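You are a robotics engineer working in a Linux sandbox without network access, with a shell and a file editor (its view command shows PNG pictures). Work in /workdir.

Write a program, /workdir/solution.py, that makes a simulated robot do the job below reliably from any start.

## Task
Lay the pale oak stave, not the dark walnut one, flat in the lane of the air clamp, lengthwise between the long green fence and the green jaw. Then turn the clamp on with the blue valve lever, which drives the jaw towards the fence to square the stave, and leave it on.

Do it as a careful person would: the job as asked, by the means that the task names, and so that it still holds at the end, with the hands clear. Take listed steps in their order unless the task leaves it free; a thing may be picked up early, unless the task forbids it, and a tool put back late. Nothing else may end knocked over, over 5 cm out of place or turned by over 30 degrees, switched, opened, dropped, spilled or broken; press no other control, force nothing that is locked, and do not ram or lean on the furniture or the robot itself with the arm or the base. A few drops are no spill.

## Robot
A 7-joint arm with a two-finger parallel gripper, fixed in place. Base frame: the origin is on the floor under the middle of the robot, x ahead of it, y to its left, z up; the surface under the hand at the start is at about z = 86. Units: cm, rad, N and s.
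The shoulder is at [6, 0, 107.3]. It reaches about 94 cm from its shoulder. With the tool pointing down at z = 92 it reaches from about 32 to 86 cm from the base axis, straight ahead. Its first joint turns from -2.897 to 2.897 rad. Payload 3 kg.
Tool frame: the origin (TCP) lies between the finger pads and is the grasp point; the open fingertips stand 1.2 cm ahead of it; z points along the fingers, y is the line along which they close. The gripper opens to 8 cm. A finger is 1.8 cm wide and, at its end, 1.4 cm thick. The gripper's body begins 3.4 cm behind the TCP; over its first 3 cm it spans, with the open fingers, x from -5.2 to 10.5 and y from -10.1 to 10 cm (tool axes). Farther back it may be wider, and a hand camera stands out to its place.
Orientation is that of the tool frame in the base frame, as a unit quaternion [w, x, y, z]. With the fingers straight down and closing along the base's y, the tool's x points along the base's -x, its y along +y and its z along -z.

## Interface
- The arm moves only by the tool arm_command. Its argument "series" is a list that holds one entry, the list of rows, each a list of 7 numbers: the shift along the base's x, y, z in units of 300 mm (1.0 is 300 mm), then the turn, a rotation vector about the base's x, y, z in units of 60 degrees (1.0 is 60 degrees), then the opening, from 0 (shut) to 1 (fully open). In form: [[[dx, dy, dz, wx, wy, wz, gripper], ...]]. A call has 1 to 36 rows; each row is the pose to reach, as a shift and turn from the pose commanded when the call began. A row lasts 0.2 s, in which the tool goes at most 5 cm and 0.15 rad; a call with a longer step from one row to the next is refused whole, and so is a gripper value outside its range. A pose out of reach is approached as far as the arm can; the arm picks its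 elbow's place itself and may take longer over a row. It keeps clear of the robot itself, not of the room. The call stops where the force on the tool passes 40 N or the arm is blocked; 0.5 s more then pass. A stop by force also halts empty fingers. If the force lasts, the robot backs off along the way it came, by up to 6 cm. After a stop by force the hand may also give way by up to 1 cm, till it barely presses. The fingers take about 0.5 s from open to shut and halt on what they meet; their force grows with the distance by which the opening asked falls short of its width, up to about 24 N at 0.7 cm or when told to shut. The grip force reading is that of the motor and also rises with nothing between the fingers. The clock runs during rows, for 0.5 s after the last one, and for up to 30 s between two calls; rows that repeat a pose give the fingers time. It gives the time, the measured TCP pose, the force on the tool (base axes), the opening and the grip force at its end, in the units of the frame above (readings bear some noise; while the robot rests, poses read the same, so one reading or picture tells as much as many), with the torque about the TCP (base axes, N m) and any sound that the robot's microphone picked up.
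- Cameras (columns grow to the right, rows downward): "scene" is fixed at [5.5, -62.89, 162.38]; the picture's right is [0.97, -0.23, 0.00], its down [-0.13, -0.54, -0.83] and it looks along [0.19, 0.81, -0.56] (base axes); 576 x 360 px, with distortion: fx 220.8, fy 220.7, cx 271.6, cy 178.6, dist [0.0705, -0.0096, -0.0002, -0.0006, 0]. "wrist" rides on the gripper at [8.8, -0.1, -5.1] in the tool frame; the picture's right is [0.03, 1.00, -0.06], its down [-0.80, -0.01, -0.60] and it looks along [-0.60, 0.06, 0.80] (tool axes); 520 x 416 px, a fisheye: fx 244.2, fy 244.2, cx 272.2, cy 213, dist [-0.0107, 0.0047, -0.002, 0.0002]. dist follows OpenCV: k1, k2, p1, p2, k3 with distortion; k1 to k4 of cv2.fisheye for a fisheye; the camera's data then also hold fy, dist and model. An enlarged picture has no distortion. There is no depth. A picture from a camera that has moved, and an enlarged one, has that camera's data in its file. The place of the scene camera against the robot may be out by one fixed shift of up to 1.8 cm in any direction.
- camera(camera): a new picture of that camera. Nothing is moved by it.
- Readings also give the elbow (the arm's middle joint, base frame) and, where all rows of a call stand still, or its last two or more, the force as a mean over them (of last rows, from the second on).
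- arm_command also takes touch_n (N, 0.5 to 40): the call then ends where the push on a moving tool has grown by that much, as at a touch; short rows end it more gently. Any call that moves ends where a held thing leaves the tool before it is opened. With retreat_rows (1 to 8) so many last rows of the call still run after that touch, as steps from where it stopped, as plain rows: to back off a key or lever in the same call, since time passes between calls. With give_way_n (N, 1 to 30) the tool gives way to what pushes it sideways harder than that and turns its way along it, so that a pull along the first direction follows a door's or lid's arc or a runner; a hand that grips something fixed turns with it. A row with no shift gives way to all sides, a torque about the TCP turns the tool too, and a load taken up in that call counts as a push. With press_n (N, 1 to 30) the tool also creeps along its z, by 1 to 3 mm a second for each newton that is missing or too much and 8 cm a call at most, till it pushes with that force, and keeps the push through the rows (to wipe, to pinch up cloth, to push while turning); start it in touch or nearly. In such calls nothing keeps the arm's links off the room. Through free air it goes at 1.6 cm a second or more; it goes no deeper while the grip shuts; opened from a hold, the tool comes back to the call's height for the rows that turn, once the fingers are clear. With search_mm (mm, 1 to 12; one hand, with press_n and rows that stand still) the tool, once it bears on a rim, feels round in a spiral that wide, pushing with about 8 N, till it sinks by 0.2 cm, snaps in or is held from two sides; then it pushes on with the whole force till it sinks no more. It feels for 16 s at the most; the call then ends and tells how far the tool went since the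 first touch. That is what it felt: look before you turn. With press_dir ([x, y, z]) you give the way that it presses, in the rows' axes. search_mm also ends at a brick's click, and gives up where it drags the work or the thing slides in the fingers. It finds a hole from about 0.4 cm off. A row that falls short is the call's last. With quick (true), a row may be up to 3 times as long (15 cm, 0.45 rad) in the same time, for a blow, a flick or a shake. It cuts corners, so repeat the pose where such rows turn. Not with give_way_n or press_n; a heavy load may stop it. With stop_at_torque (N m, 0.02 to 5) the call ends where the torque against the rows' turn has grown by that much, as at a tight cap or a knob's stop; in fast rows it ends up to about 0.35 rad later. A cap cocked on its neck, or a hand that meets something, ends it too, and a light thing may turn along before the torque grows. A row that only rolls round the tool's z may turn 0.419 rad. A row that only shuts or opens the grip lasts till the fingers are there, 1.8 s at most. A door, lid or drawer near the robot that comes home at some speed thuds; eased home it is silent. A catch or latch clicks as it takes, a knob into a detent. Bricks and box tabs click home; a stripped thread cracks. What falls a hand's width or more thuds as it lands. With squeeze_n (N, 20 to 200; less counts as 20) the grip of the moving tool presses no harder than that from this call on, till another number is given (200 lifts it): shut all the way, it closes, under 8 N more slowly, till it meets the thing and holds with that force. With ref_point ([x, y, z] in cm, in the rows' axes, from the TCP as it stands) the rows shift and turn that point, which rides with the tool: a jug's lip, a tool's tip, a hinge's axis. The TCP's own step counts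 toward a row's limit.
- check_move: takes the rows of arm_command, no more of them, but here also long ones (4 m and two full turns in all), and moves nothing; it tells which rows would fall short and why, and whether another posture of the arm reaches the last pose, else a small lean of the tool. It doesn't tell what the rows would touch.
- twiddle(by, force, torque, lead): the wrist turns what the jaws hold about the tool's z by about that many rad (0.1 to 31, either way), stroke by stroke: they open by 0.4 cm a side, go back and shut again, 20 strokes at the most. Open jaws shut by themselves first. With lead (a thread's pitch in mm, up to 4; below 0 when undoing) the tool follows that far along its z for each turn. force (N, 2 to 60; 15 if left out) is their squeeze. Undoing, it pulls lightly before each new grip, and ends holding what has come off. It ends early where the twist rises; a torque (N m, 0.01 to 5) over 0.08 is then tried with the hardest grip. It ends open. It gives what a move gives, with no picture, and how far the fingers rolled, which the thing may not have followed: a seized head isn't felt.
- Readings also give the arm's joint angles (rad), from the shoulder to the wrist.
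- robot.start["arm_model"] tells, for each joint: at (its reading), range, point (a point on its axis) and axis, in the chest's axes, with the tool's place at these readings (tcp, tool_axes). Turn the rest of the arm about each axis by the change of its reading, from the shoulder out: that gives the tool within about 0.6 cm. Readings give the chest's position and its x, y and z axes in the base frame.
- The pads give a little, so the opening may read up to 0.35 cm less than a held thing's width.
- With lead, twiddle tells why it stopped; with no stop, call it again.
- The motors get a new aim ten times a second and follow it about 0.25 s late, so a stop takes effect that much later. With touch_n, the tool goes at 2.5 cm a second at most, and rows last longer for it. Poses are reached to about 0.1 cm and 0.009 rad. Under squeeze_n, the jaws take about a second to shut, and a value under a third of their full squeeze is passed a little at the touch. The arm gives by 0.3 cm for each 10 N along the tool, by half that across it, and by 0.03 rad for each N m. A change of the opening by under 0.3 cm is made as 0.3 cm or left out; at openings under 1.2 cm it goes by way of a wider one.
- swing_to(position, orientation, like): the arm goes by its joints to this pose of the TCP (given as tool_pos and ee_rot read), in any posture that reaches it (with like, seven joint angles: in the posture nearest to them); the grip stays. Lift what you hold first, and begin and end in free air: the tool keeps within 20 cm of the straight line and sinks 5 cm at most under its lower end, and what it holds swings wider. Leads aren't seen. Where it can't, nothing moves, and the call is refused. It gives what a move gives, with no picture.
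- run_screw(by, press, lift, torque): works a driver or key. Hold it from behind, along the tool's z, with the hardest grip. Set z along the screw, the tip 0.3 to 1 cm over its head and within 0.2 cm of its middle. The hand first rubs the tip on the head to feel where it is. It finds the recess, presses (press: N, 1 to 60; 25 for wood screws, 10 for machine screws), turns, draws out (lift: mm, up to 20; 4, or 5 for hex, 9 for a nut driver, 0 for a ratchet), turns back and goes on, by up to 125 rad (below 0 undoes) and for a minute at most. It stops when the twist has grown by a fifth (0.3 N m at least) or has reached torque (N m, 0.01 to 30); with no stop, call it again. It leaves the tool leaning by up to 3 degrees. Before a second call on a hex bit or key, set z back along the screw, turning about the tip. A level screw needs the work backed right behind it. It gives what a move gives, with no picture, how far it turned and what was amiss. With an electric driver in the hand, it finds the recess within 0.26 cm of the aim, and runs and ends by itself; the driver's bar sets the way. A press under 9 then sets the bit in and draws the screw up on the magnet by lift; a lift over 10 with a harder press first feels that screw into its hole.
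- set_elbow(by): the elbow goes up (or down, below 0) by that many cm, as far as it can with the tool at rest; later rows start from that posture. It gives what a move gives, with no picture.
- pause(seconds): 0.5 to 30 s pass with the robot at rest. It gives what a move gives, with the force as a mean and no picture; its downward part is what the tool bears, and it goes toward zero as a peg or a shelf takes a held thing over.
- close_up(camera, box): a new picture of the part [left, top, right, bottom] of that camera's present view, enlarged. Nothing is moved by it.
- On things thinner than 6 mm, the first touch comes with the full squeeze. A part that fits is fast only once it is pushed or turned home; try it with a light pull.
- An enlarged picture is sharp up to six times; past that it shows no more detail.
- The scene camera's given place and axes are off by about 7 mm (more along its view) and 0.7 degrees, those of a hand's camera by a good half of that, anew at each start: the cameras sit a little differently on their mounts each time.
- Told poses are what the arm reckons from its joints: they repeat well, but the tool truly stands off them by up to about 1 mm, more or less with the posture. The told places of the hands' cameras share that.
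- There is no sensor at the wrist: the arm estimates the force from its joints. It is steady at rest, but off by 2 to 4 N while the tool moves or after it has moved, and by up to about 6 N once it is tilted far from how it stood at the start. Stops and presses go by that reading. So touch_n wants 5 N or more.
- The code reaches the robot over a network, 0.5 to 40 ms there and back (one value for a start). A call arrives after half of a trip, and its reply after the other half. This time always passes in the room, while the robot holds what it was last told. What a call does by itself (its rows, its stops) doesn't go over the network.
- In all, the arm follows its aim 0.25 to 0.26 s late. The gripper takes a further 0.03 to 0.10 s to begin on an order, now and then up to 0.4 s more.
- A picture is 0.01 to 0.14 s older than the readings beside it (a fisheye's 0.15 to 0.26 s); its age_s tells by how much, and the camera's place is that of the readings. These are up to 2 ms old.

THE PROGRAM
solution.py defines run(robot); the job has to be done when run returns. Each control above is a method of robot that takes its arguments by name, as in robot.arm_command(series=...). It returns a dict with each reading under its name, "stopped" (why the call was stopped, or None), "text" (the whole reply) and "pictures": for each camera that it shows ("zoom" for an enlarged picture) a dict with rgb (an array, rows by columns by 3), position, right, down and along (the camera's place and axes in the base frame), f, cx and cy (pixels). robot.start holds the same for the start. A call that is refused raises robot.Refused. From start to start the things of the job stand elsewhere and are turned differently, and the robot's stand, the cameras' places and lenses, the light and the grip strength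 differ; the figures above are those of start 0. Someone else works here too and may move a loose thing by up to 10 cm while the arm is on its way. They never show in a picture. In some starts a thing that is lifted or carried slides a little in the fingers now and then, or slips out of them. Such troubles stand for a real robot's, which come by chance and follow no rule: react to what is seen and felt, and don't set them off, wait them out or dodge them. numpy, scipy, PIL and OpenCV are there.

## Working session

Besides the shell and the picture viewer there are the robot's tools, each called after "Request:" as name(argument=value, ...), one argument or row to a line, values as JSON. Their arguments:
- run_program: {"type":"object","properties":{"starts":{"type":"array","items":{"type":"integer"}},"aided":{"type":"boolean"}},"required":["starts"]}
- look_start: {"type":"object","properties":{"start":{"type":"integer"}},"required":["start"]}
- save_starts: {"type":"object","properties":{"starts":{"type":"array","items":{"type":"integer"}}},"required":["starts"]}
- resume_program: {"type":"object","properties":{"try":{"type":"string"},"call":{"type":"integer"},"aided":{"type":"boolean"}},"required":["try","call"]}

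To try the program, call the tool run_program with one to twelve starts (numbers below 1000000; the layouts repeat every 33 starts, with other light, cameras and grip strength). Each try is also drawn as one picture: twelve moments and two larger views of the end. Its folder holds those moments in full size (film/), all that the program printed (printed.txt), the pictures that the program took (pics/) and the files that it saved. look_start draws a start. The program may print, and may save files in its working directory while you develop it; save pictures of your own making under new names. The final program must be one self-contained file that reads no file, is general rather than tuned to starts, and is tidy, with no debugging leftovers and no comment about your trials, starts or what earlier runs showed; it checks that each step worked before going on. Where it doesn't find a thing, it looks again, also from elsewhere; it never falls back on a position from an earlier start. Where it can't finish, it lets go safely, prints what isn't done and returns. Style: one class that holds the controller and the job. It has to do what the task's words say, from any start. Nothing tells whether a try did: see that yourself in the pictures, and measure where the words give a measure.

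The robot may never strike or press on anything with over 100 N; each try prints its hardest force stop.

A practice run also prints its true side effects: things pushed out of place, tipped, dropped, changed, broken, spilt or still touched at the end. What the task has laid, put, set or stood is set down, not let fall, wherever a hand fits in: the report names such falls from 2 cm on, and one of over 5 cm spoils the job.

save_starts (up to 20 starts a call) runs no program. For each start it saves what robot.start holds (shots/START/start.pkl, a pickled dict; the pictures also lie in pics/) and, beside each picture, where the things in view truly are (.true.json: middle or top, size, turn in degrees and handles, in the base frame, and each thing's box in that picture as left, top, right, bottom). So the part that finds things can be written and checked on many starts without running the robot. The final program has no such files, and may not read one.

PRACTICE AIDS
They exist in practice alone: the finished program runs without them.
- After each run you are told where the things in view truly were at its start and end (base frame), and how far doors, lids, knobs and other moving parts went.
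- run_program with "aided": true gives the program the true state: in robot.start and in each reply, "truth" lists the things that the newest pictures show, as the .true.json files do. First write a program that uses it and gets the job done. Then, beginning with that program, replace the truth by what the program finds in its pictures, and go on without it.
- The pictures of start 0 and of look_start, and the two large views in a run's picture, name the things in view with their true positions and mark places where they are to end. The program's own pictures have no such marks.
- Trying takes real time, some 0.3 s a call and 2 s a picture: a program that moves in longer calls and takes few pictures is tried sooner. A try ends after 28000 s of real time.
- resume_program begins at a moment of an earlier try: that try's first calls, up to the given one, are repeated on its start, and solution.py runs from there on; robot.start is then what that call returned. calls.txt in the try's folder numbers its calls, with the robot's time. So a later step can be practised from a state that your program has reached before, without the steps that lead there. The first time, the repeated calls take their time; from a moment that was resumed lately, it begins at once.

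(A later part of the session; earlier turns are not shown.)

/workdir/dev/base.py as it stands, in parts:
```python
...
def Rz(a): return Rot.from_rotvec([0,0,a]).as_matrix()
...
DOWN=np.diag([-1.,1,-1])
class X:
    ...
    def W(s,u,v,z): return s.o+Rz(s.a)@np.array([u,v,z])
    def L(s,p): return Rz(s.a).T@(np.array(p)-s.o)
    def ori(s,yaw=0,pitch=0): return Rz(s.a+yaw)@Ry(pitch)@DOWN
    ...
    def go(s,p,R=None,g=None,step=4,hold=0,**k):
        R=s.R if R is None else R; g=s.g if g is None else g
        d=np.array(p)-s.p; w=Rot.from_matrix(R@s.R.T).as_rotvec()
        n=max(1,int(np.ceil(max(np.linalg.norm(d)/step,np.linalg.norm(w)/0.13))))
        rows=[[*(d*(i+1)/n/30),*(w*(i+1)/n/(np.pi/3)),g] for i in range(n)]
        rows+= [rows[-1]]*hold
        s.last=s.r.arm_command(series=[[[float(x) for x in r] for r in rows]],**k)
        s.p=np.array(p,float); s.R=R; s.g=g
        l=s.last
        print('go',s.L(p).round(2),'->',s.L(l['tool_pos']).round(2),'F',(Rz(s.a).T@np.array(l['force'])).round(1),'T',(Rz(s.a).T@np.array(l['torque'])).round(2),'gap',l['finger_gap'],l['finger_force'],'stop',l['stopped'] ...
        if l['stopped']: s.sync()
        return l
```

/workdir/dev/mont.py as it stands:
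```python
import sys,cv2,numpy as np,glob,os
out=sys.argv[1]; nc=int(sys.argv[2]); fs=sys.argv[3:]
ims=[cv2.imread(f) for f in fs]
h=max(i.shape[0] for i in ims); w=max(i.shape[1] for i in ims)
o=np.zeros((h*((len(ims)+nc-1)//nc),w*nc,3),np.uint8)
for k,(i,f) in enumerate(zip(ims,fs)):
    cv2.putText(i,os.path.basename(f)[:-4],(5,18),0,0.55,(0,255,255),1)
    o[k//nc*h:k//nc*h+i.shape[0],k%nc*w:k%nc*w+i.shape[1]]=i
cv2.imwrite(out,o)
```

Request:
run_program(
  starts=[7],
  aided=true,
)

```text
start 7: the program ran to its end; ended at 84 s after 75 calls; force stops 0; side effects: none; picture: runs/005_start7/film.png
truly, at the start (base frame, cm): oak stave middle [66.5, 24.8, 88.2], turned 45.0 degrees; air clamp bed top [65.5, 45.9, 88.7], turned 43.0 degrees; air clamp valve middle [37.7, 60.3, 97.7], turned to 0.0 degrees (shut 0.0, open 90.0)
truly, at the end (base frame, cm): oak stave middle [64.8, 45.3, 90.2], turned 43.0 degrees; air clamp bed top [65.5, 45.9, 88.7], turned 43.0 degrees; air clamp valve middle [31.6, 60.6, 97.7], turned to 88.1 degrees (shut 0.0, open 90.0); air clamp jaw middle [58.0, 53.9, 90.6], slid to 0.0 (shut 0.0, open 11.0); walnut stave middle [89.8, 46.3, 88.2], turned 44.0 degrees
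truly, parts that move: air clamp valve turns from 0 (shut) to 90 (open) degrees: 0 at the start, 0 to 88.1 on the way, 88.1 at the end; air clamp jaw slides from 0 (shut) to 110 (open) mm: 0 at the start, 0 to 0 on the way, 0 at the end
alve 36.7
   stave [-0.92  0.04  1.5 ] 0.1 0
go [-9.27 33.52  9.2 ] -> [-9.07 32.47  9.19] F [  0.3 -17.3   0.1] T [-0.15 -0.22  0.38] gap 0.0 19.1 stop None q [0.813, 0.607, 0.396, 1.484, -0.262, 1.103, -1.054] t 71.4
   valve 46.7
   stave [-0.92  0.04  1.5 ] 0.1 0
go [-10.05  34.45   9.2 ] -> [-9.8  33.55  9.15] F [  3.5 -16.1  -1.1] T [-0.1  -0.19  0.18] gap 0.0 18.4 stop None q [0.824, 0.599, 0.401, 1.501, -0.262, 1.094, -1.033] t 72.8
   valve 58.5
   stave [-0.92  0.04  1.5 ] 0.1 0
go [-10.98  35.23   9.2 ] -> [-10.68  34.3    9.15] F [  5.4 -13.2  -0.6] T [-0.23 -0.1   0.24] gap 0.0 18.5 stop None q [0.853, 0.576, 0.379, 1.532, -0.241, 1.079, -1.026] t 74.2
   valve 68.5
   stave [-0.92  0.04  1.5 ] 0.1 0
go [-12.04  35.84   9.2 ] -> [-11.63  34.97   9.13] F [  9.2 -12.3   0.1] T [-0.14  0.02  0.11] gap 0.0 19.1 stop None q [0.857, 0.555, 0.384, 1.567, -0.239, 1.063, -1.009] t 75.5
   valve 78.3
   stave [-0.92  0.04  1.5 ] 0.1 0
go [-13.19  36.26   9.2 ] -> [-12.7   35.5    9.13] F [  9.9 -10.7  -0.8] T [-0.05 -0.06  0.27] gap 0.0 19.1 stop None q [0.859, 0.531, 0.391, 1.607, -0.236, 1.047, -0.997] t 76.9
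   valve 88.1
   stave [-0.92  0.04  1.5 ] 0.1 0
t: 76.9
tool_pos: [32.02, 63.25, 97.83]
ee_rot: [-0.001, 0.916, -0.402, 0.004]
force: [14.5, -1.1, -0.8]
torque: [0.0, -0.08, 0.27]
finger_gap: 0.0
finger_force: 19.1
joint angles: [0.859, 0.531, 0.391, 1.607, -0.236, 1.047, -0.997]
elbow: [18.39, 19.1, 130.71]
joints allow a turn about the tool's z of: [3.316, -2.967]
chest position: [0.06, -0.02, 107.3]
chest axes: [[1.0, 0.0, -0.0005], [0.0, 1.0, 0.0], [0.0005, 0.0, 1.0]]
   valve 88.1
   stave [-0.92  0.04  1.5 ] 0.1 0
go [-11.69  35.26   9.2 ] -> [-11.75  35.23   9.21] F [-2.2  0.8  1. ] T [-0.11 -0.22  0.01] gap 0.0 18.6 stop None q [0.855, 0.557, 0.389, 1.564, -0.234, 1.066, -1.014] t 77.8
go [-11.69  35.26  17.2 ] -> [-11.77  35.21  17.24] F [ 0.3  0.4 -1.6] T [-0.03  0.17 -0.05] gap 0.0 19.1 stop None q [0.848, 0.49, 0.412, 1.457, -0.204, 1.236, -1.035] t 78.8
   valve 88.1
   stave [-0.92  0.04  1.5 ] 0.1 0
go [-12.  10.  22.] -> [-12.07   9.97  21.93] F [-0.5  1.5 -1.3] T [-0.09  0.04  0.07] gap 7.96 0.1 stop None q [0.501, 0.237, 0.33, 1.681, -0.079, 1.241, -1.471] t 80.9
go [-12.   0.  22.] -> [-12.02  -0.02  22.02] F [ 0.5  2.3 -0.9] T [-0.14  0.13  0.18] gap 7.96 0.0 stop None q [0.508, 0.239, 0.147, 1.665, -0.031, 1.243, -0.087] t 84.0
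   valve 88.1
   stave [-0.92  0.04  1.5 ] 0.1 0
   valve 88.1
   stave [-0.92  0.04  1.5 ] 0.1 0
```

```bash
cd /workdir; sed 's/ q \[.*\] t/ t/' runs/005_start7/printed.txt | head -75; ls runs/005_start7/pics/*.png | tr '\n' ' '
```

```text
go [-20.  -0.  30.] -> [-20.01  -0.09  29.96] F [-1.   0.9 -1.1] T [-0.13 -0.22 -0.1 ] gap 8.01 0.1 stop None t 2.1
   valve 0.0
   stave [-13.64 -16.13  -0.5 ] 2.1 0
go [-15.  -5.  22.] -> [-15.    -5.    22.03] F [-1.2  0.8 -0.9] T [-0.05 -0.32  0.07] gap 8.01 0.0 stop None t 5.3
   valve 0.0
   stave [-13.64 -16.13  -0.5 ] 2.1 0
go [-15.   5.  22.] -> [-15.03   4.98  21.96] F [-1.3  1.7  0.6] T [-0.12 -0.11  0.13] gap 8.01 0.1 stop None t 10.9
   valve 0.0
   stave [-13.64 -16.13  -0.5 ] 2.1 0
go [-15.  -10.8   8. ] -> [-14.99 -10.83   7.93] F [0.5 0.7 0.6] T [-0.23 -0.04  0.13] gap 0.0 18.6 stop None t 13.8
go [-15.  -10.8   4. ] -> [-14.99 -10.82   5.23] F [-1.  2.  0.] T [-0.32 -0.1   0.17] gap 0.0 19.0 stop stopped in row 17: the force on the tool changed by as much as was asked; the commanded pose now lies on the row's line, as far along as the tool got t 17.7
t: 17.7
tool_pos: [61.89, 27.77, 93.93]
ee_rot: [-0.001, -0.365, 0.931, 0.0]
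force: [-2.1, 0.8, 0.0]
torque: [-0.17, -0.29, 0.17]
finger_gap: 0.0
finger_force: 19.0
joint angles: [0.473, 0.375, -0.012, 1.913, 0.005, 0.855, -0.288]
elbow: [23.2, 8.7, 133.68]
joints allow a turn about the tool's z of:
go [-15.  -10.8   8. ] -> [-15.   -10.77   8.  ] F [0.6 1.2 1. ] T [-0.37  0.18  0.05] gap 0.0 19.0 stop None t 18.4
go [-15.   0.   8.] -> [-15.04   0.05   8.04] F [-1.7  2.3  0.9] T [-0.26 -0.26  0.03] gap 0.0 18.7 stop None t 19.5
go [-15.   0.   4.] -> [-15.04   0.01   4.11] F [-0.9  1.   0. ] T [-0.17 -0.15  0.13] gap 0.0 18.2 stop None t 20.3
go [-15.   0.   0.] -> [-14.99  -0.01   1.23] F [-1.7  1.1  0.7] T [-0.19 -0.28  0.13] gap 0.0 18.5 stop stopped in row 16: the force on the tool changed by as much as was asked; the commanded pose now lies on the row's line, as far along as the tool got t 24.1
go [-15.   0.   9.] -> [-15.07   0.05   8.95] F [-1.6 -0.7 -1.4] T [ 0.12 -0.22  0.01] gap 8.01 0.0 stop None t 25.0
go [-25.3  -16.56   9.  ] -> [-25.36 -16.55   8.99] F [-1.5  1.5 -0.7] T [-0.09 -0.14  0.25] gap 8.01 0.1 stop None t 26.5
go [-25.3  -16.56   4.  ] -> [-25.31 -16.56   4.  ] F [0.7 1.5 0.1] T [-0.1  -0.07  0.1 ] gap 8.01 0.0 stop None t 27.5
go [-25.3  -16.56   0.2 ] -> [-25.29 -16.54   0.18] F [-0.1  1.2 -0.7] T [-0.15 -0.04  0.36] gap 8.01 0.1 stop None t 29.6
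go [-25.3  -16.56   0.2 ] -> [-25.3  -16.53   0.19] F [-1.   1.5 -1. ] T [-0.17 -0.3   0.45] gap 6.01 24.1 stop None t 31.1
   valve 0.0
   stave [-13.64 -16.13  -0.5 ] 2.1 0
go [-29.3  -21.56   0.5 ] -> [-29.31 -21.52   0.41] F [-0.7  0.8 -1.8] T [0.03 0.03 0.1 ] gap 6.01 24.2 stop None t 33.1
   valve 0.0
   stave [-17.56 -21.09  -0.4 ] 2.1 0
go [-29.3  -21.56   0.2 ] -> [-29.31 -21.54   0.3 ] F [-1.5 -0.6  0.8] T [ 0.2  -0.15  0.22] gap 6.01 23.6 stop None t 33.9
go [-29.3  -21.56   0.2 ] -> [-29.32 -21.53   0.19] F [-0.4  0.5  1.4] T [-0.01  0.16  0.11] gap 8.01 0.1 stop None t 35.4
go [-29.3  -21.56  10.2 ] -> [-29.35 -21.47  10.2 ] F [-1.6  0.2 -0.1] T [-0.1  -0.04 -0.06] gap 8.01 0.0 stop None t 36.5
   valve 0.0
   stave [-17.56 -21.09  -0.5 ] 2.1 0
go [-17.56 -21.09   9.  ] -> [-17.53 -21.03   8.98] F [-1.4  2.3 -1. ] T [-0.17 -0.08  0.2 ] gap 8.01 0.0 stop None t 37.8
go [-17.56 -21.09   4.  ] -> [-17.6  -21.04   4.06] F [-0.6  1.1  0.2] T [-0.08 -0.22  0.13] gap 8.01 0.0 stop None t 38.8
go [-17.56 -21.09  -0.3 ] -> [-17.55 -21.07   0.52] F [-0.3  1.1 -0.9] T [ 0.11 -0.07  0.14] gap 8.01 0.1 stop stopped in row 15: the force on the tool changed by as much as was asked; the commanded pose now lies on the row's line, as far along as the tool got t 42.3
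go [-17.56 -21.09   0.9 ] -> [-17.55 -21.07   0.85] F [-1.5  0.6 -1.5] T [ 0.05 -0.17  0.15] gap 8.01 0.1 stop None t 43.0
go [-17.56 -21.09   0.9 ] -> [-17.56 -21.07   0.85] F [-2.4  0.5 -1.2] T [ 0.03 -0.33  0.16] gap 5.98 24.1 stop None t 44.5
   valve 0.0
   stave [-17.56 -21.09  -0.5 ] 2.1 0
   valve 0.0
   stave [-17.56 -21.09  -0.5 ] 2.1 0
go [-17.56 -21.09   8.9 ] -> [-17.56 -21.07   8.91] F [-0.7  0.8 -4.4] T [-0.04 -0.17  0.05] gap 5.98 23.8 stop None t 46.1
   valve 0.0
   stave [-17.56 -21.09   7.6 ] 2.1 0
go [-1.   0.   8.9] -> [-1.06  0.02  8.83] F [-1.9  1.6 -3.3] T [-0.14 -0.13  0.02] gap 5.98 24.0 stop None t 49.0
   valve 0.0
   stave [-1.06  0.03  7.1 ] 0.1 1
go [-1.   0.   4.5] -> [-1.05 -0.01  4.49] F [-1.6  0.1 -3.2] T [ 0.01 -0.24  0.18] gap 5.98 24.0 stop None t 50.2
go [-1.  0.  2.] -> [-0.96  0.01  3.24] F [-1.3  2.  -3.8] T [-0.13 -0.41  0.23] gap 5.98 23.8 stop stopped in row 8: the force on the tool changed by as much as was asked; the commanded pose now lies on the row's line, as far along as the tool got t 52.3
   valve 0.0
   stave [-0.92  0.04  1.5 ] 0.1 0
go [-0.96  0.01  3.24] -> [-0.96  0.01  3.23] F [-1.3  1.8 -1.9] T [-0.15 -0.35  0.17] gap 7.99 0.1 stop None t 53.9
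go [-0.96  0.01 15.24] -> [-0.99  0.01 15.23] F [-1.4  2.7 -1.3] T [-0.29 -0.34  0.3 ] gap 7.99 0.2 stop None t 55.0
   valve 0.0
   stave [-0.92  0.04  1.5 ] 0.1 0
go [-12.  10.  20.] -> [-12.1   10.    19.94] F [-1.8  1.6  0.4] T [-0.13 -0.25  0.01] gap 0.0 19.3 stop None t 58.2
go [-8. 26. 16.] -> [-8.06 25.99 15.98] F [-0.5  1.   0.1] T [-0.03 -0.09  0.26] gap 0.0 19.3 stop None t 59.7
   valve 0.0
   stave [-0.92  0.04  1.5 ] 0.1 0
go [-8.  26.   9.2] -> [-8.05 26.    9.16] F [-1.6  1.5 -0.9] T [ 0.06 -0.37 -0.08] gap 0.0 18.6 stop None t 63.1
   valve 0.0
   stave [-0.92  0.04  1.5 ] 0.1 0
   valve 0.0
   stave [-0.92  0.04  1.5 ] 0.1 0
go [-8.24 27.69  9.2 ] -> [-8.32 27.67  9.23] F [-1.1  0.9 -0.9] T [-0.1 -0.4  0. ] gap 0.0 19.0 stop None t 64.6
   valve 0.0
   stave [-0.92  0.04  1.5 ] 0.1 0
runs/005_start7/pics/000_scene.png runs/005_start7/pics/000_wrist.png runs/005_start7/pics/002_wrist.png runs/005_start7/pics/005_wrist.png runs/005_start7/pics/008_wrist.png runs/005_start7/pics/023_wrist.png runs/005_start7/pics/025_wrist.png runs/005_start7/pics/030_wrist.png runs/005_start7/pics/037_wrist.png runs/005_start7/pics/038_scene.png runs/005_start7/pics/040_wrist.png runs/005_start7/pics/042_wrist.png runs/005_start7/pics/046_wrist.png runs/005_start7/pics/049_wrist.png runs/005_start7/pics/053_wrist.png runs/005_start7/pics/055_wrist.png runs/005_start7/pics/056_scene.png runs/005_start7/pics/058_wrist.png runs/005_start7/pics/060_wrist.png runs/005_start7/pics/062_wrist.png runs/005_start7/pics/065_wrist.png runs/005_start7/pics/067_wrist.png runs/005_start7/pics/069_wrist.png runs/005_start7/pics/071_wrist.png runs/005_start7/pics/074_wrist.png runs/005_start7/pics/076_wrist.png runs/005_start7/pics/078_wrist.png runs/005_start7/pics/079_scene.png runs/005_start7/pics/082_wrist.png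 runs/005_start7/pics/086_wrist.png runs/005_start7/pics/087_scene.png 
```

View /workdir/runs/005_start7/film.png

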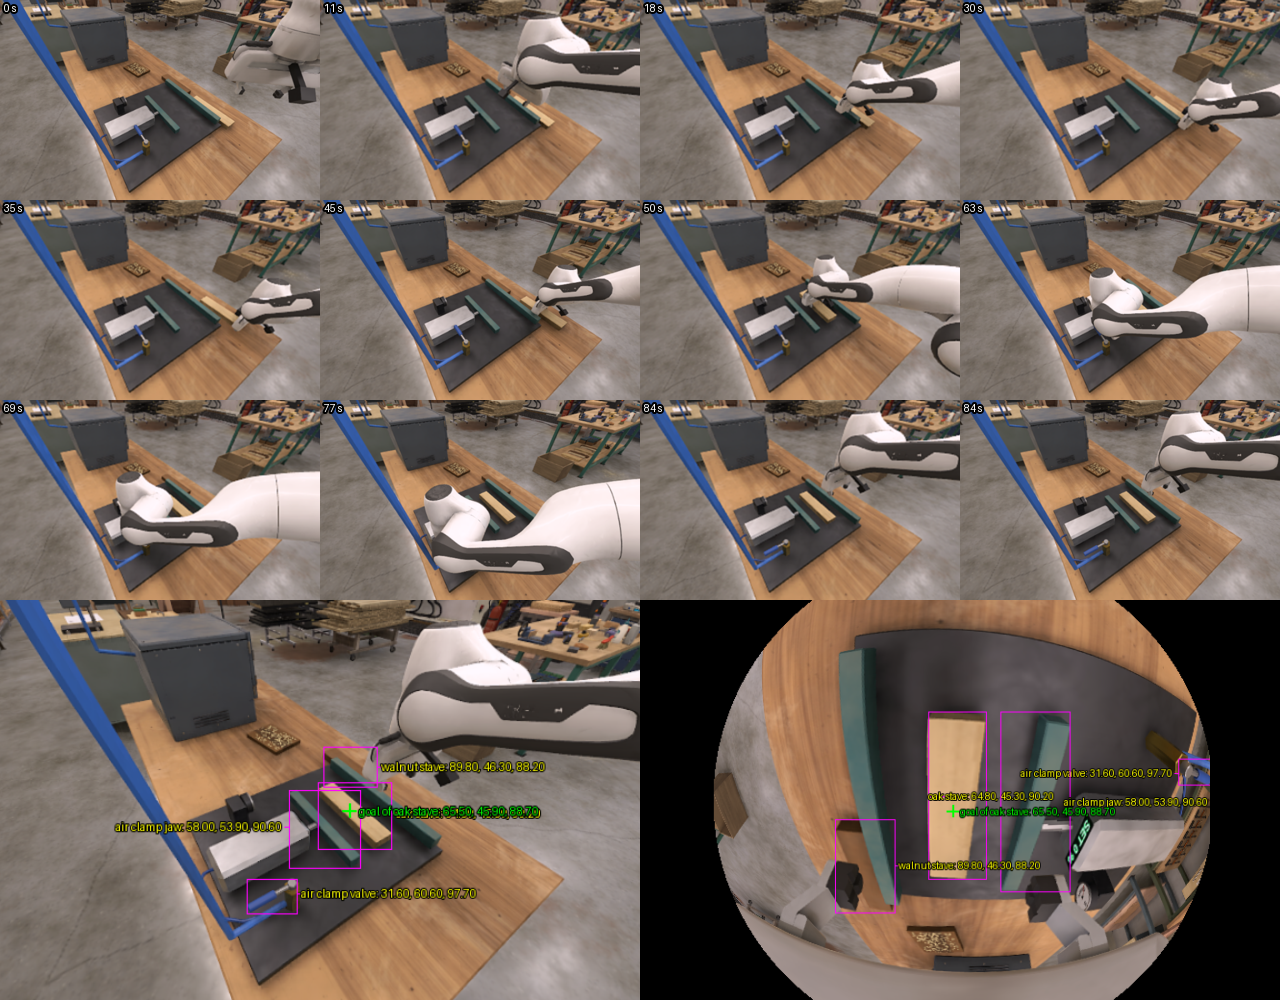

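```bash
cd /workdir; tail -22 runs/005_start7/calls.txt | cut -c1-160; cat dev/base.py > solution.py; cat >> solution.py <<'E'
def run(robot):
    np.set_printoptions(precision=2,suppress=True)
    robot.start['truth']=[{'name': 'air clamp bed', 'top': [65.5, 45.9, 88.7]},{'name': 'air clamp valve','pivot': [34.4, 57.3, 97.7]}]
    r=robot.pause(seconds=0.5); robot.start.update({k:v for k,v in r.items() if k!='truth'})
    x=X(robot)
    def truth(cam='wrist'):
        r=robot.camera(camera=cam); print('   ',[(t['name'],t.get('now'),x.L(t['centre'])) for t in r['truth'] if 'centre' in t])
    truth()
    r=robot.pause(seconds=10); print(r['text'][-120:]); truth()
    x.go(x.W(-35,0,35),x.ori(0)); r=robot.pause(seconds=10); print(r['text'][-120:]); truth()
    x.go(x.W(-5,-28,15),Rz(x.a)@Rot.from_rotvec([0.3,0,0]).as_matrix()@Rz(np.pi/2)@DOWN,hold=1); truth()
    robot.close_up(camera='wrist',box=[160,110,360,310])
    x.go(x.W(-12,0,22),x.ori(np.pi/2),g=0)
    x.go(x.W(-11,35,17)); x.go(x.W(-11,35.2,9.2),step=0.5,touch_n=7)
    for u in (-13,-13.4,-13.8,-14.2):
        x.go(x.W(u,35.8,9.2),step=0.3); truth(); print(x.last['text'][-100:])
        if x.last['stopped']: break
    x.go(x.W(-11,35.2,9.2)); x.go(x.p+[0,0,10]); truth()
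    r=robot.pause(seconds=10); print(r['text'][-120:]); truth()
    x.go(x.W(-25,10,22),x.ori(np.pi/2),g=1);x.go(x.W(-25,0,25),x.ori(0),g=1); truth(); truth('scene')
E
```

```text
54 68.7 s arm_command
55 68.8 s camera
56 70.1 s arm_command
57 70.1 s camera
58 71.4 s arm_command
59 71.5 s camera
60 72.8 s arm_command
61 72.8 s camera
62 74.2 s arm_command
63 74.2 s camera
64 75.5 s arm_command
65 75.5 s camera
66 76.9 s arm_command
67 76.9 s camera
68 76.9 s camera
69 77.8 s arm_command
70 78.8 s arm_command
71 78.8 s camera
72 80.9 s arm_command
73 84.0 s arm_command
74 84.0 s camera
75 84.1 s camera
```

Request:
resume_program(
  try="runs/005_start7",
  call=73,
  aided=true,
)

```text
start 7: the program ran to its end; ended at 143 s after 30 calls; force stops 1, the hardest at 40 N; side effects: none; picture: runs/006_start7/film.png
truly, at the start (base frame, cm): oak stave middle [66.5, 24.8, 88.2], turned 45.0 degrees; air clamp bed top [65.5, 45.9, 88.7], turned 43.0 degrees; air clamp valve middle [37.7, 60.3, 97.7], turned to 0.0 degrees (shut 0.0, open 90.0)
truly, at the end (base frame, cm): oak stave middle [64.8, 45.3, 90.2], turned 43.0 degrees; air clamp bed top [65.5, 45.9, 88.7], turned 43.0 degrees; air clamp valve middle [31.5, 60.5, 97.7], turned to 90.0 degrees (shut 0.0, open 90.0); air clamp jaw middle [58.0, 53.9, 90.6], slid to 0.0 (shut 0.0, open 11.0)
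truly, parts that move: air clamp valve turns from 0 (shut) to 90 (open) degrees: 0 at the start, 0 to 90 on the way, 90 at the end; air clamp jaw slides from 0 (shut) to 110 (open) mm: 0 at the start, 0 to 0 on the way, 0 at the end; stave tenons drawer slides from 0 (shut) to 408 (open) mm: 0 at the start, 0 to 0 on the way, 0 at the end
.8   9.2] -> [-13.09  36.45  10.42] F [23.6 15.8 13.1] T [ 0.04 -0.13  0.07] gap 0.0 18.4 stop None q [1.033, 0.475, 0.194, 1.632, -0.117, 1.014, -0.97] t 124.2
    [('oak stave', None, array([-0.92,  0.04,  1.5 ])), ('air clamp valve', 90.0, array([-14.96,  33.84,   9.  ])), ('air clamp jaw', 0.0, array([-0.05, 10.97,  1.9 ]))]
n: [0.01, 0.05, 107.3]
chest axes: [[1.0, 0.0, -0.0001], [0.0, 1.0, -0.0005], [0.0001, 0.0005, 1.0]]
go [-14.2  35.8   9.2] -> [-12.96  36.37  10.39] F [10.7  4.6 -4.7] T [ 0.   -0.47  0.11] gap 0.0 0.0 stop stopped in row 2: the force on the tool passed its limit at 40 N (the readings are from after the stop); the commanded pose is now the measured one q [1.031, 0.469, 0.195, 1.644, -0.122, 0.99, -0.967] t 125.4
    [('oak stave', None, array([-0.92,  0.04,  1.5 ])), ('air clamp valve', 90.0, array([-14.96,  33.84,   9.  ])), ('air clamp jaw', 0.0, array([-0.05, 10.97,  1.9 ]))]
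its limit at 40 N (the readings are from after the stop); the commanded pose is now the measured one
go [-11.   35.2   9.2] -> [-11.32  35.2    9.31] F [-0.4  1.9 -0.2] T [-0.32 -0.1   0.26] gap 0.0 0.0 stop None q [1.014, 0.52, 0.188, 1.592, -0.126, 1.002, -0.993] t 126.3
go [-11.   35.2  19.2] -> [-11.36  35.21  19.26] F [-0.8  2.1 -0.6] T [-0.1   0.01  0.28] gap 0.0 0.1 stop None q [1.004, 0.443, 0.213, 1.45, -0.11, 1.216, -1.005] t 127.4
    [('oak stave', None, array([-0.92,  0.04,  1.5 ])), ('air clamp valve', 90.0, array([-14.96,  33.84,   9.  ])), ('air clamp jaw', 0.0, array([-0.05, 10.97,  1.9 ]))]
: [0.0, 0.0, 107.3]
chest axes: [[1.0, 0.0, 0.0], [0.0, 1.0, 0.0], [0.0, 0.0, 1.0]]
stops so far: 1, the hardest at 40 N
    [('oak stave', None, array([-0.92,  0.04,  1.5 ])), ('air clamp valve', 90.0, array([-14.96,  33.84,   9.  ])), ('air clamp jaw', 0.0, array([-0.05, 10.97,  1.9 ]))]
go [-25.  10.  22.] -> [-25.31  10.04  22.12] F [0.2 1.6 0.8] T [-0.17  0.14  0.16] gap 8.01 0.0 stop None q [0.719, -0.176, 0.091, 2.169, 0.012, 1.155, -1.52] t 140.2
go [-25.  -0.  25.] -> [-25.28   0.04  25.01] F [-0.6  2.3 -0.2] T [-0.24 -0.14  0.05] gap 8.01 0.1 stop None q [0.504, -0.18, 0.098, 2.1, 0.03, 1.23, -0.161] t 143.4
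    [('oak stave', None, array([-0.92,  0.04,  1.5 ])), ('air clamp valve', 90.0, array([-14.96,  33.84,   9.  ])), ('air clamp jaw', 0.0, array([-0.05, 10.97,  1.9 ]))]
    [('oak stave', None, array([-0.92,  0.04,  1.5 ])), ('air clamp valve', 90.0, array([-14.96,  33.84,   9.  ])), ('air clamp jaw', 0.0, array([-0.05, 10.97,  1.9 ]))]
```

```bash
cd /workdir; grep '^go' runs/006_start7/printed.txt | cut -c1-140 | head -9; ls runs/006_start7/pics/*.png | tr '\n' ' '; python3 dev/mont.py pics/a.png 3 $(ls runs/006_start7/pics/*_zoom.png) $(ls runs/006_start7/pics/*_wrist.png | tail -2) runs/005_start7/pics/0{23,37,42,46,55,78}_wrist.png
```

```text
go [-35.  -0.  35.] -> [-35.11  -0.03  34.94] F [ 0.2 -0.4 -0.8] T [ 0.06 -0.04  0.06] gap 7.96 0.0 stop None q [0.499, -0.487, 0.061, 2.135
go [ -5. -28.  15.] -> [ -6.84 -26.54  15.89] F [-1.1  1.6  2.3] T [-0.35 -0.03  0.02] gap 7.96 0.0 stop None q [0.225, 1.065, -0.026, 0.457
go [-12.   0.  22.] -> [-13.8    1.49  22.89] F [-0.6  1.  -0.9] T [-0.02 -0.1   0.12] gap 0.0 18.9 stop None q [0.656, 0.161, 0.009, 1.751,
go [-11.  35.  17.] -> [-12.84  36.48  17.9 ] F [-2.  -0.4  0.3] T [-0.1  -0.25  0.13] gap 0.0 18.7 stop None q [1.051, 0.443, 0.185, 1.475,
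go [-11.   35.2   9.2] -> [-12.7   36.66  10.63] F [-1.   1.  -0.7] T [-0.22 -0.11  0.05] gap 0.0 18.9 stop stopped in row 16: the force on 
go [-13.   35.8   9.2] -> [-12.84  36.43  10.44] F [ 6.9 12.4 14.7] T [-0.05 -0.14  0.06] gap 0.0 18.6 stop None q [1.033, 0.489, 0.192, 1.6
go [-13.4  35.8   9.2] -> [-13.06  36.45  10.42] F [14.1 14.2 15.7] T [0.15 0.03 0.  ] gap 0.0 18.5 stop None q [1.033, 0.48, 0.194, 1.623, 
go [-13.8  35.8   9.2] -> [-13.09  36.45  10.42] F [23.6 15.8 13.1] T [ 0.04 -0.13  0.07] gap 0.0 18.4 stop None q [1.033, 0.475, 0.194, 1.6
go [-14.2  35.8   9.2] -> [-12.96  36.37  10.39] F [10.7  4.6 -4.7] T [ 0.   -0.47  0.11] gap 0.0 0.0 stop stopped in row 2: the force on th
runs/006_start7/pics/089_wrist.png runs/006_start7/pics/092_wrist.png runs/006_start7/pics/096_wrist.png runs/006_start7/pics/098_wrist.png runs/006_start7/pics/099_zoom.png runs/006_start7/pics/106_wrist.png runs/006_start7/pics/108_wrist.png runs/006_start7/pics/110_wrist.png runs/006_start7/pics/112_wrist.png runs/006_start7/pics/116_wrist.png runs/006_start7/pics/119_wrist.png runs/006_start7/pics/122_wrist.png runs/006_start7/pics/123_scene.png 
```

View /workdir/pics/a.png

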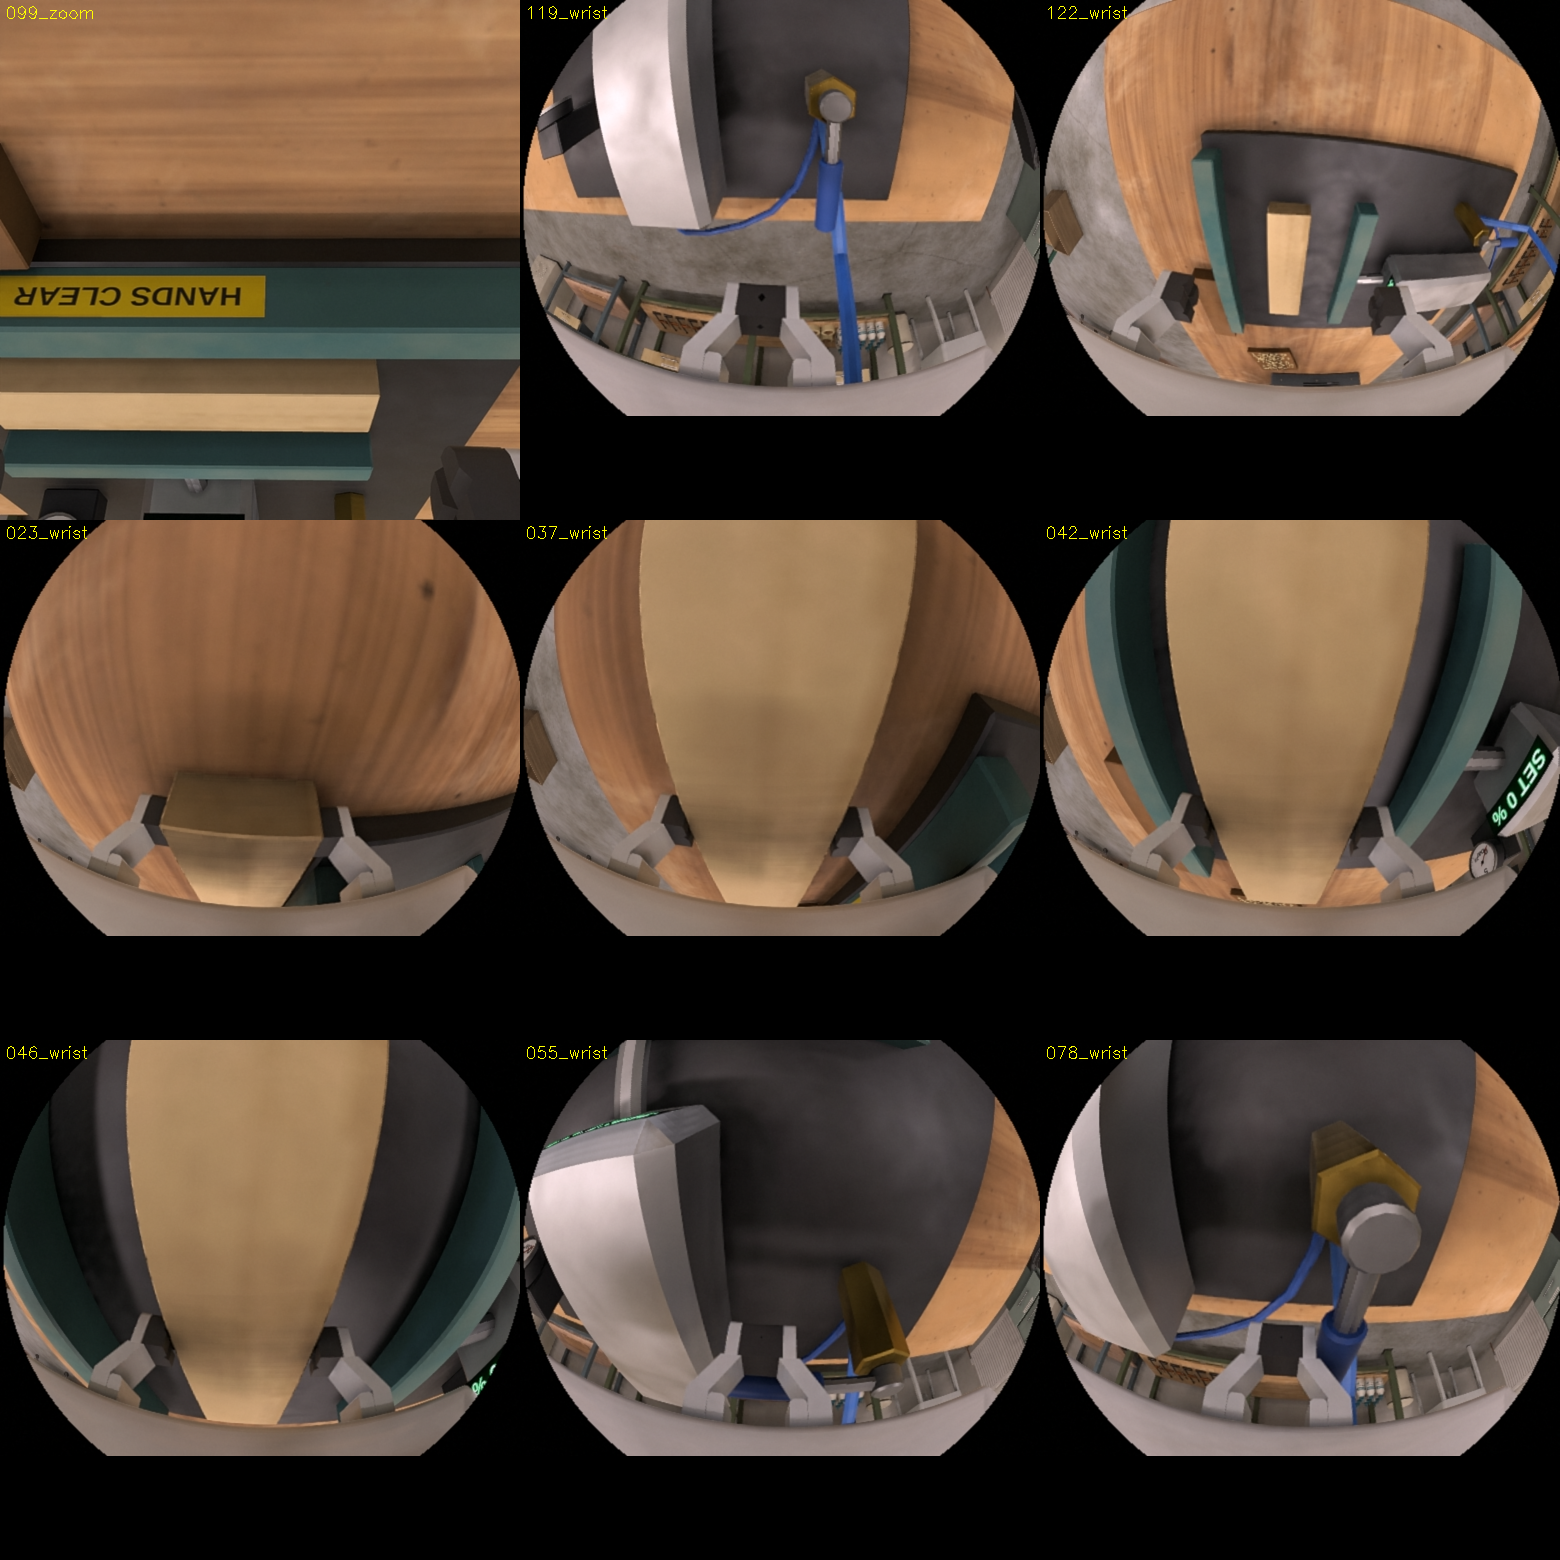

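```bash
cd /workdir; sed -i "s/if l\['stopped'\]: s.sync()/if l['stopped'] or np.linalg.norm(s.p-l['tool_pos'])>1.6: s.sync()/; s/,'q',l\['joint angles'\]//" dev/base.py; cat dev/base.py > solution.py; cat >> solution.py <<'E'
def run(robot):
    np.set_printoptions(precision=2,suppress=True)
    x=X(robot)
    def truth(cam='wrist'):
        r=robot.camera(camera=cam); th={t['name']:t for t in r['truth']}
        print('   ',[(t['name'],t.get('now'),x.L(t['centre'])) for t in r['truth'] if 'centre' in t])
        if 'oak stave' in th:
            t=th['oak stave']; c=x.L(t['centre']); y=(np.radians(t['yaw'])-x.a+np.pi/2)%np.pi-np.pi/2
            return c,y
    def display():
        x.go(x.W(-4,13,17),x.ori(1.2),hold=1); truth()
    for (u,v,z,yaw,pitch) in [(-20,0,30,0,0.3),(-15,-5,22,1.5,0),(-15,5,22,-1.5,0),(-15,-18,20,0,0.3),(-15,-18,9,0,0)]:
        x.go(x.W(u,v,z),x.ori(yaw,pitch),hold=1); r=truth()
    c,y=r
    x.go(x.W(c[0],c[1],9),x.ori(y)); x.go(x.W(c[0],c[1],4)); x.go(x.W(c[0],c[1],0.8),step=0.4,touch_n=7)
    x.go(x.p,g=0,hold=3)
    x.go(x.p+[0,0,8],step=2)
    x.go(x.W(0,0,8.9),x.ori(0),step=2.5)
    x.go(x.W(0,0,4.5),step=2); x.go(x.W(0,0,2),step=0.25,touch_n=6)
    x.go(x.p,g=1,hold=3); x.go(x.p+[0,0,14]); truth(); display()
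    x.go(x.W(-12,10,20),x.ori(np.pi/2),g=0); x.go(x.W(-8,26,16)); truth(); x.go(x.W(-8,26,9.2),step=0.5,touch_n=7)
    for t in range(-15,80,10):
        l=x.go(x.W(-15+7*np.cos(np.radians(t)),29.5+7*np.sin(np.radians(t)),9.2),step=0.4)
        print([k for k in l if k not in robot.start], l['text'].split('chest axes')[1][60:])
        if x.last['stopped']: break
    x.go(x.p+Rz(x.a)@[1.5,-1,0]); x.go(x.p+[0,0,8]); truth()
    x.go(x.W(-12,10,22),x.ori(np.pi/2),g=1); display()
    x.go(x.W(-35,0,40),x.ori(0),g=1); robot.pause(seconds=30); robot.pause(seconds=30); truth(); display()
    x.go(x.W(-12,0,22),x.ori(0),g=1); truth()
E
```

```text
(no output)
```

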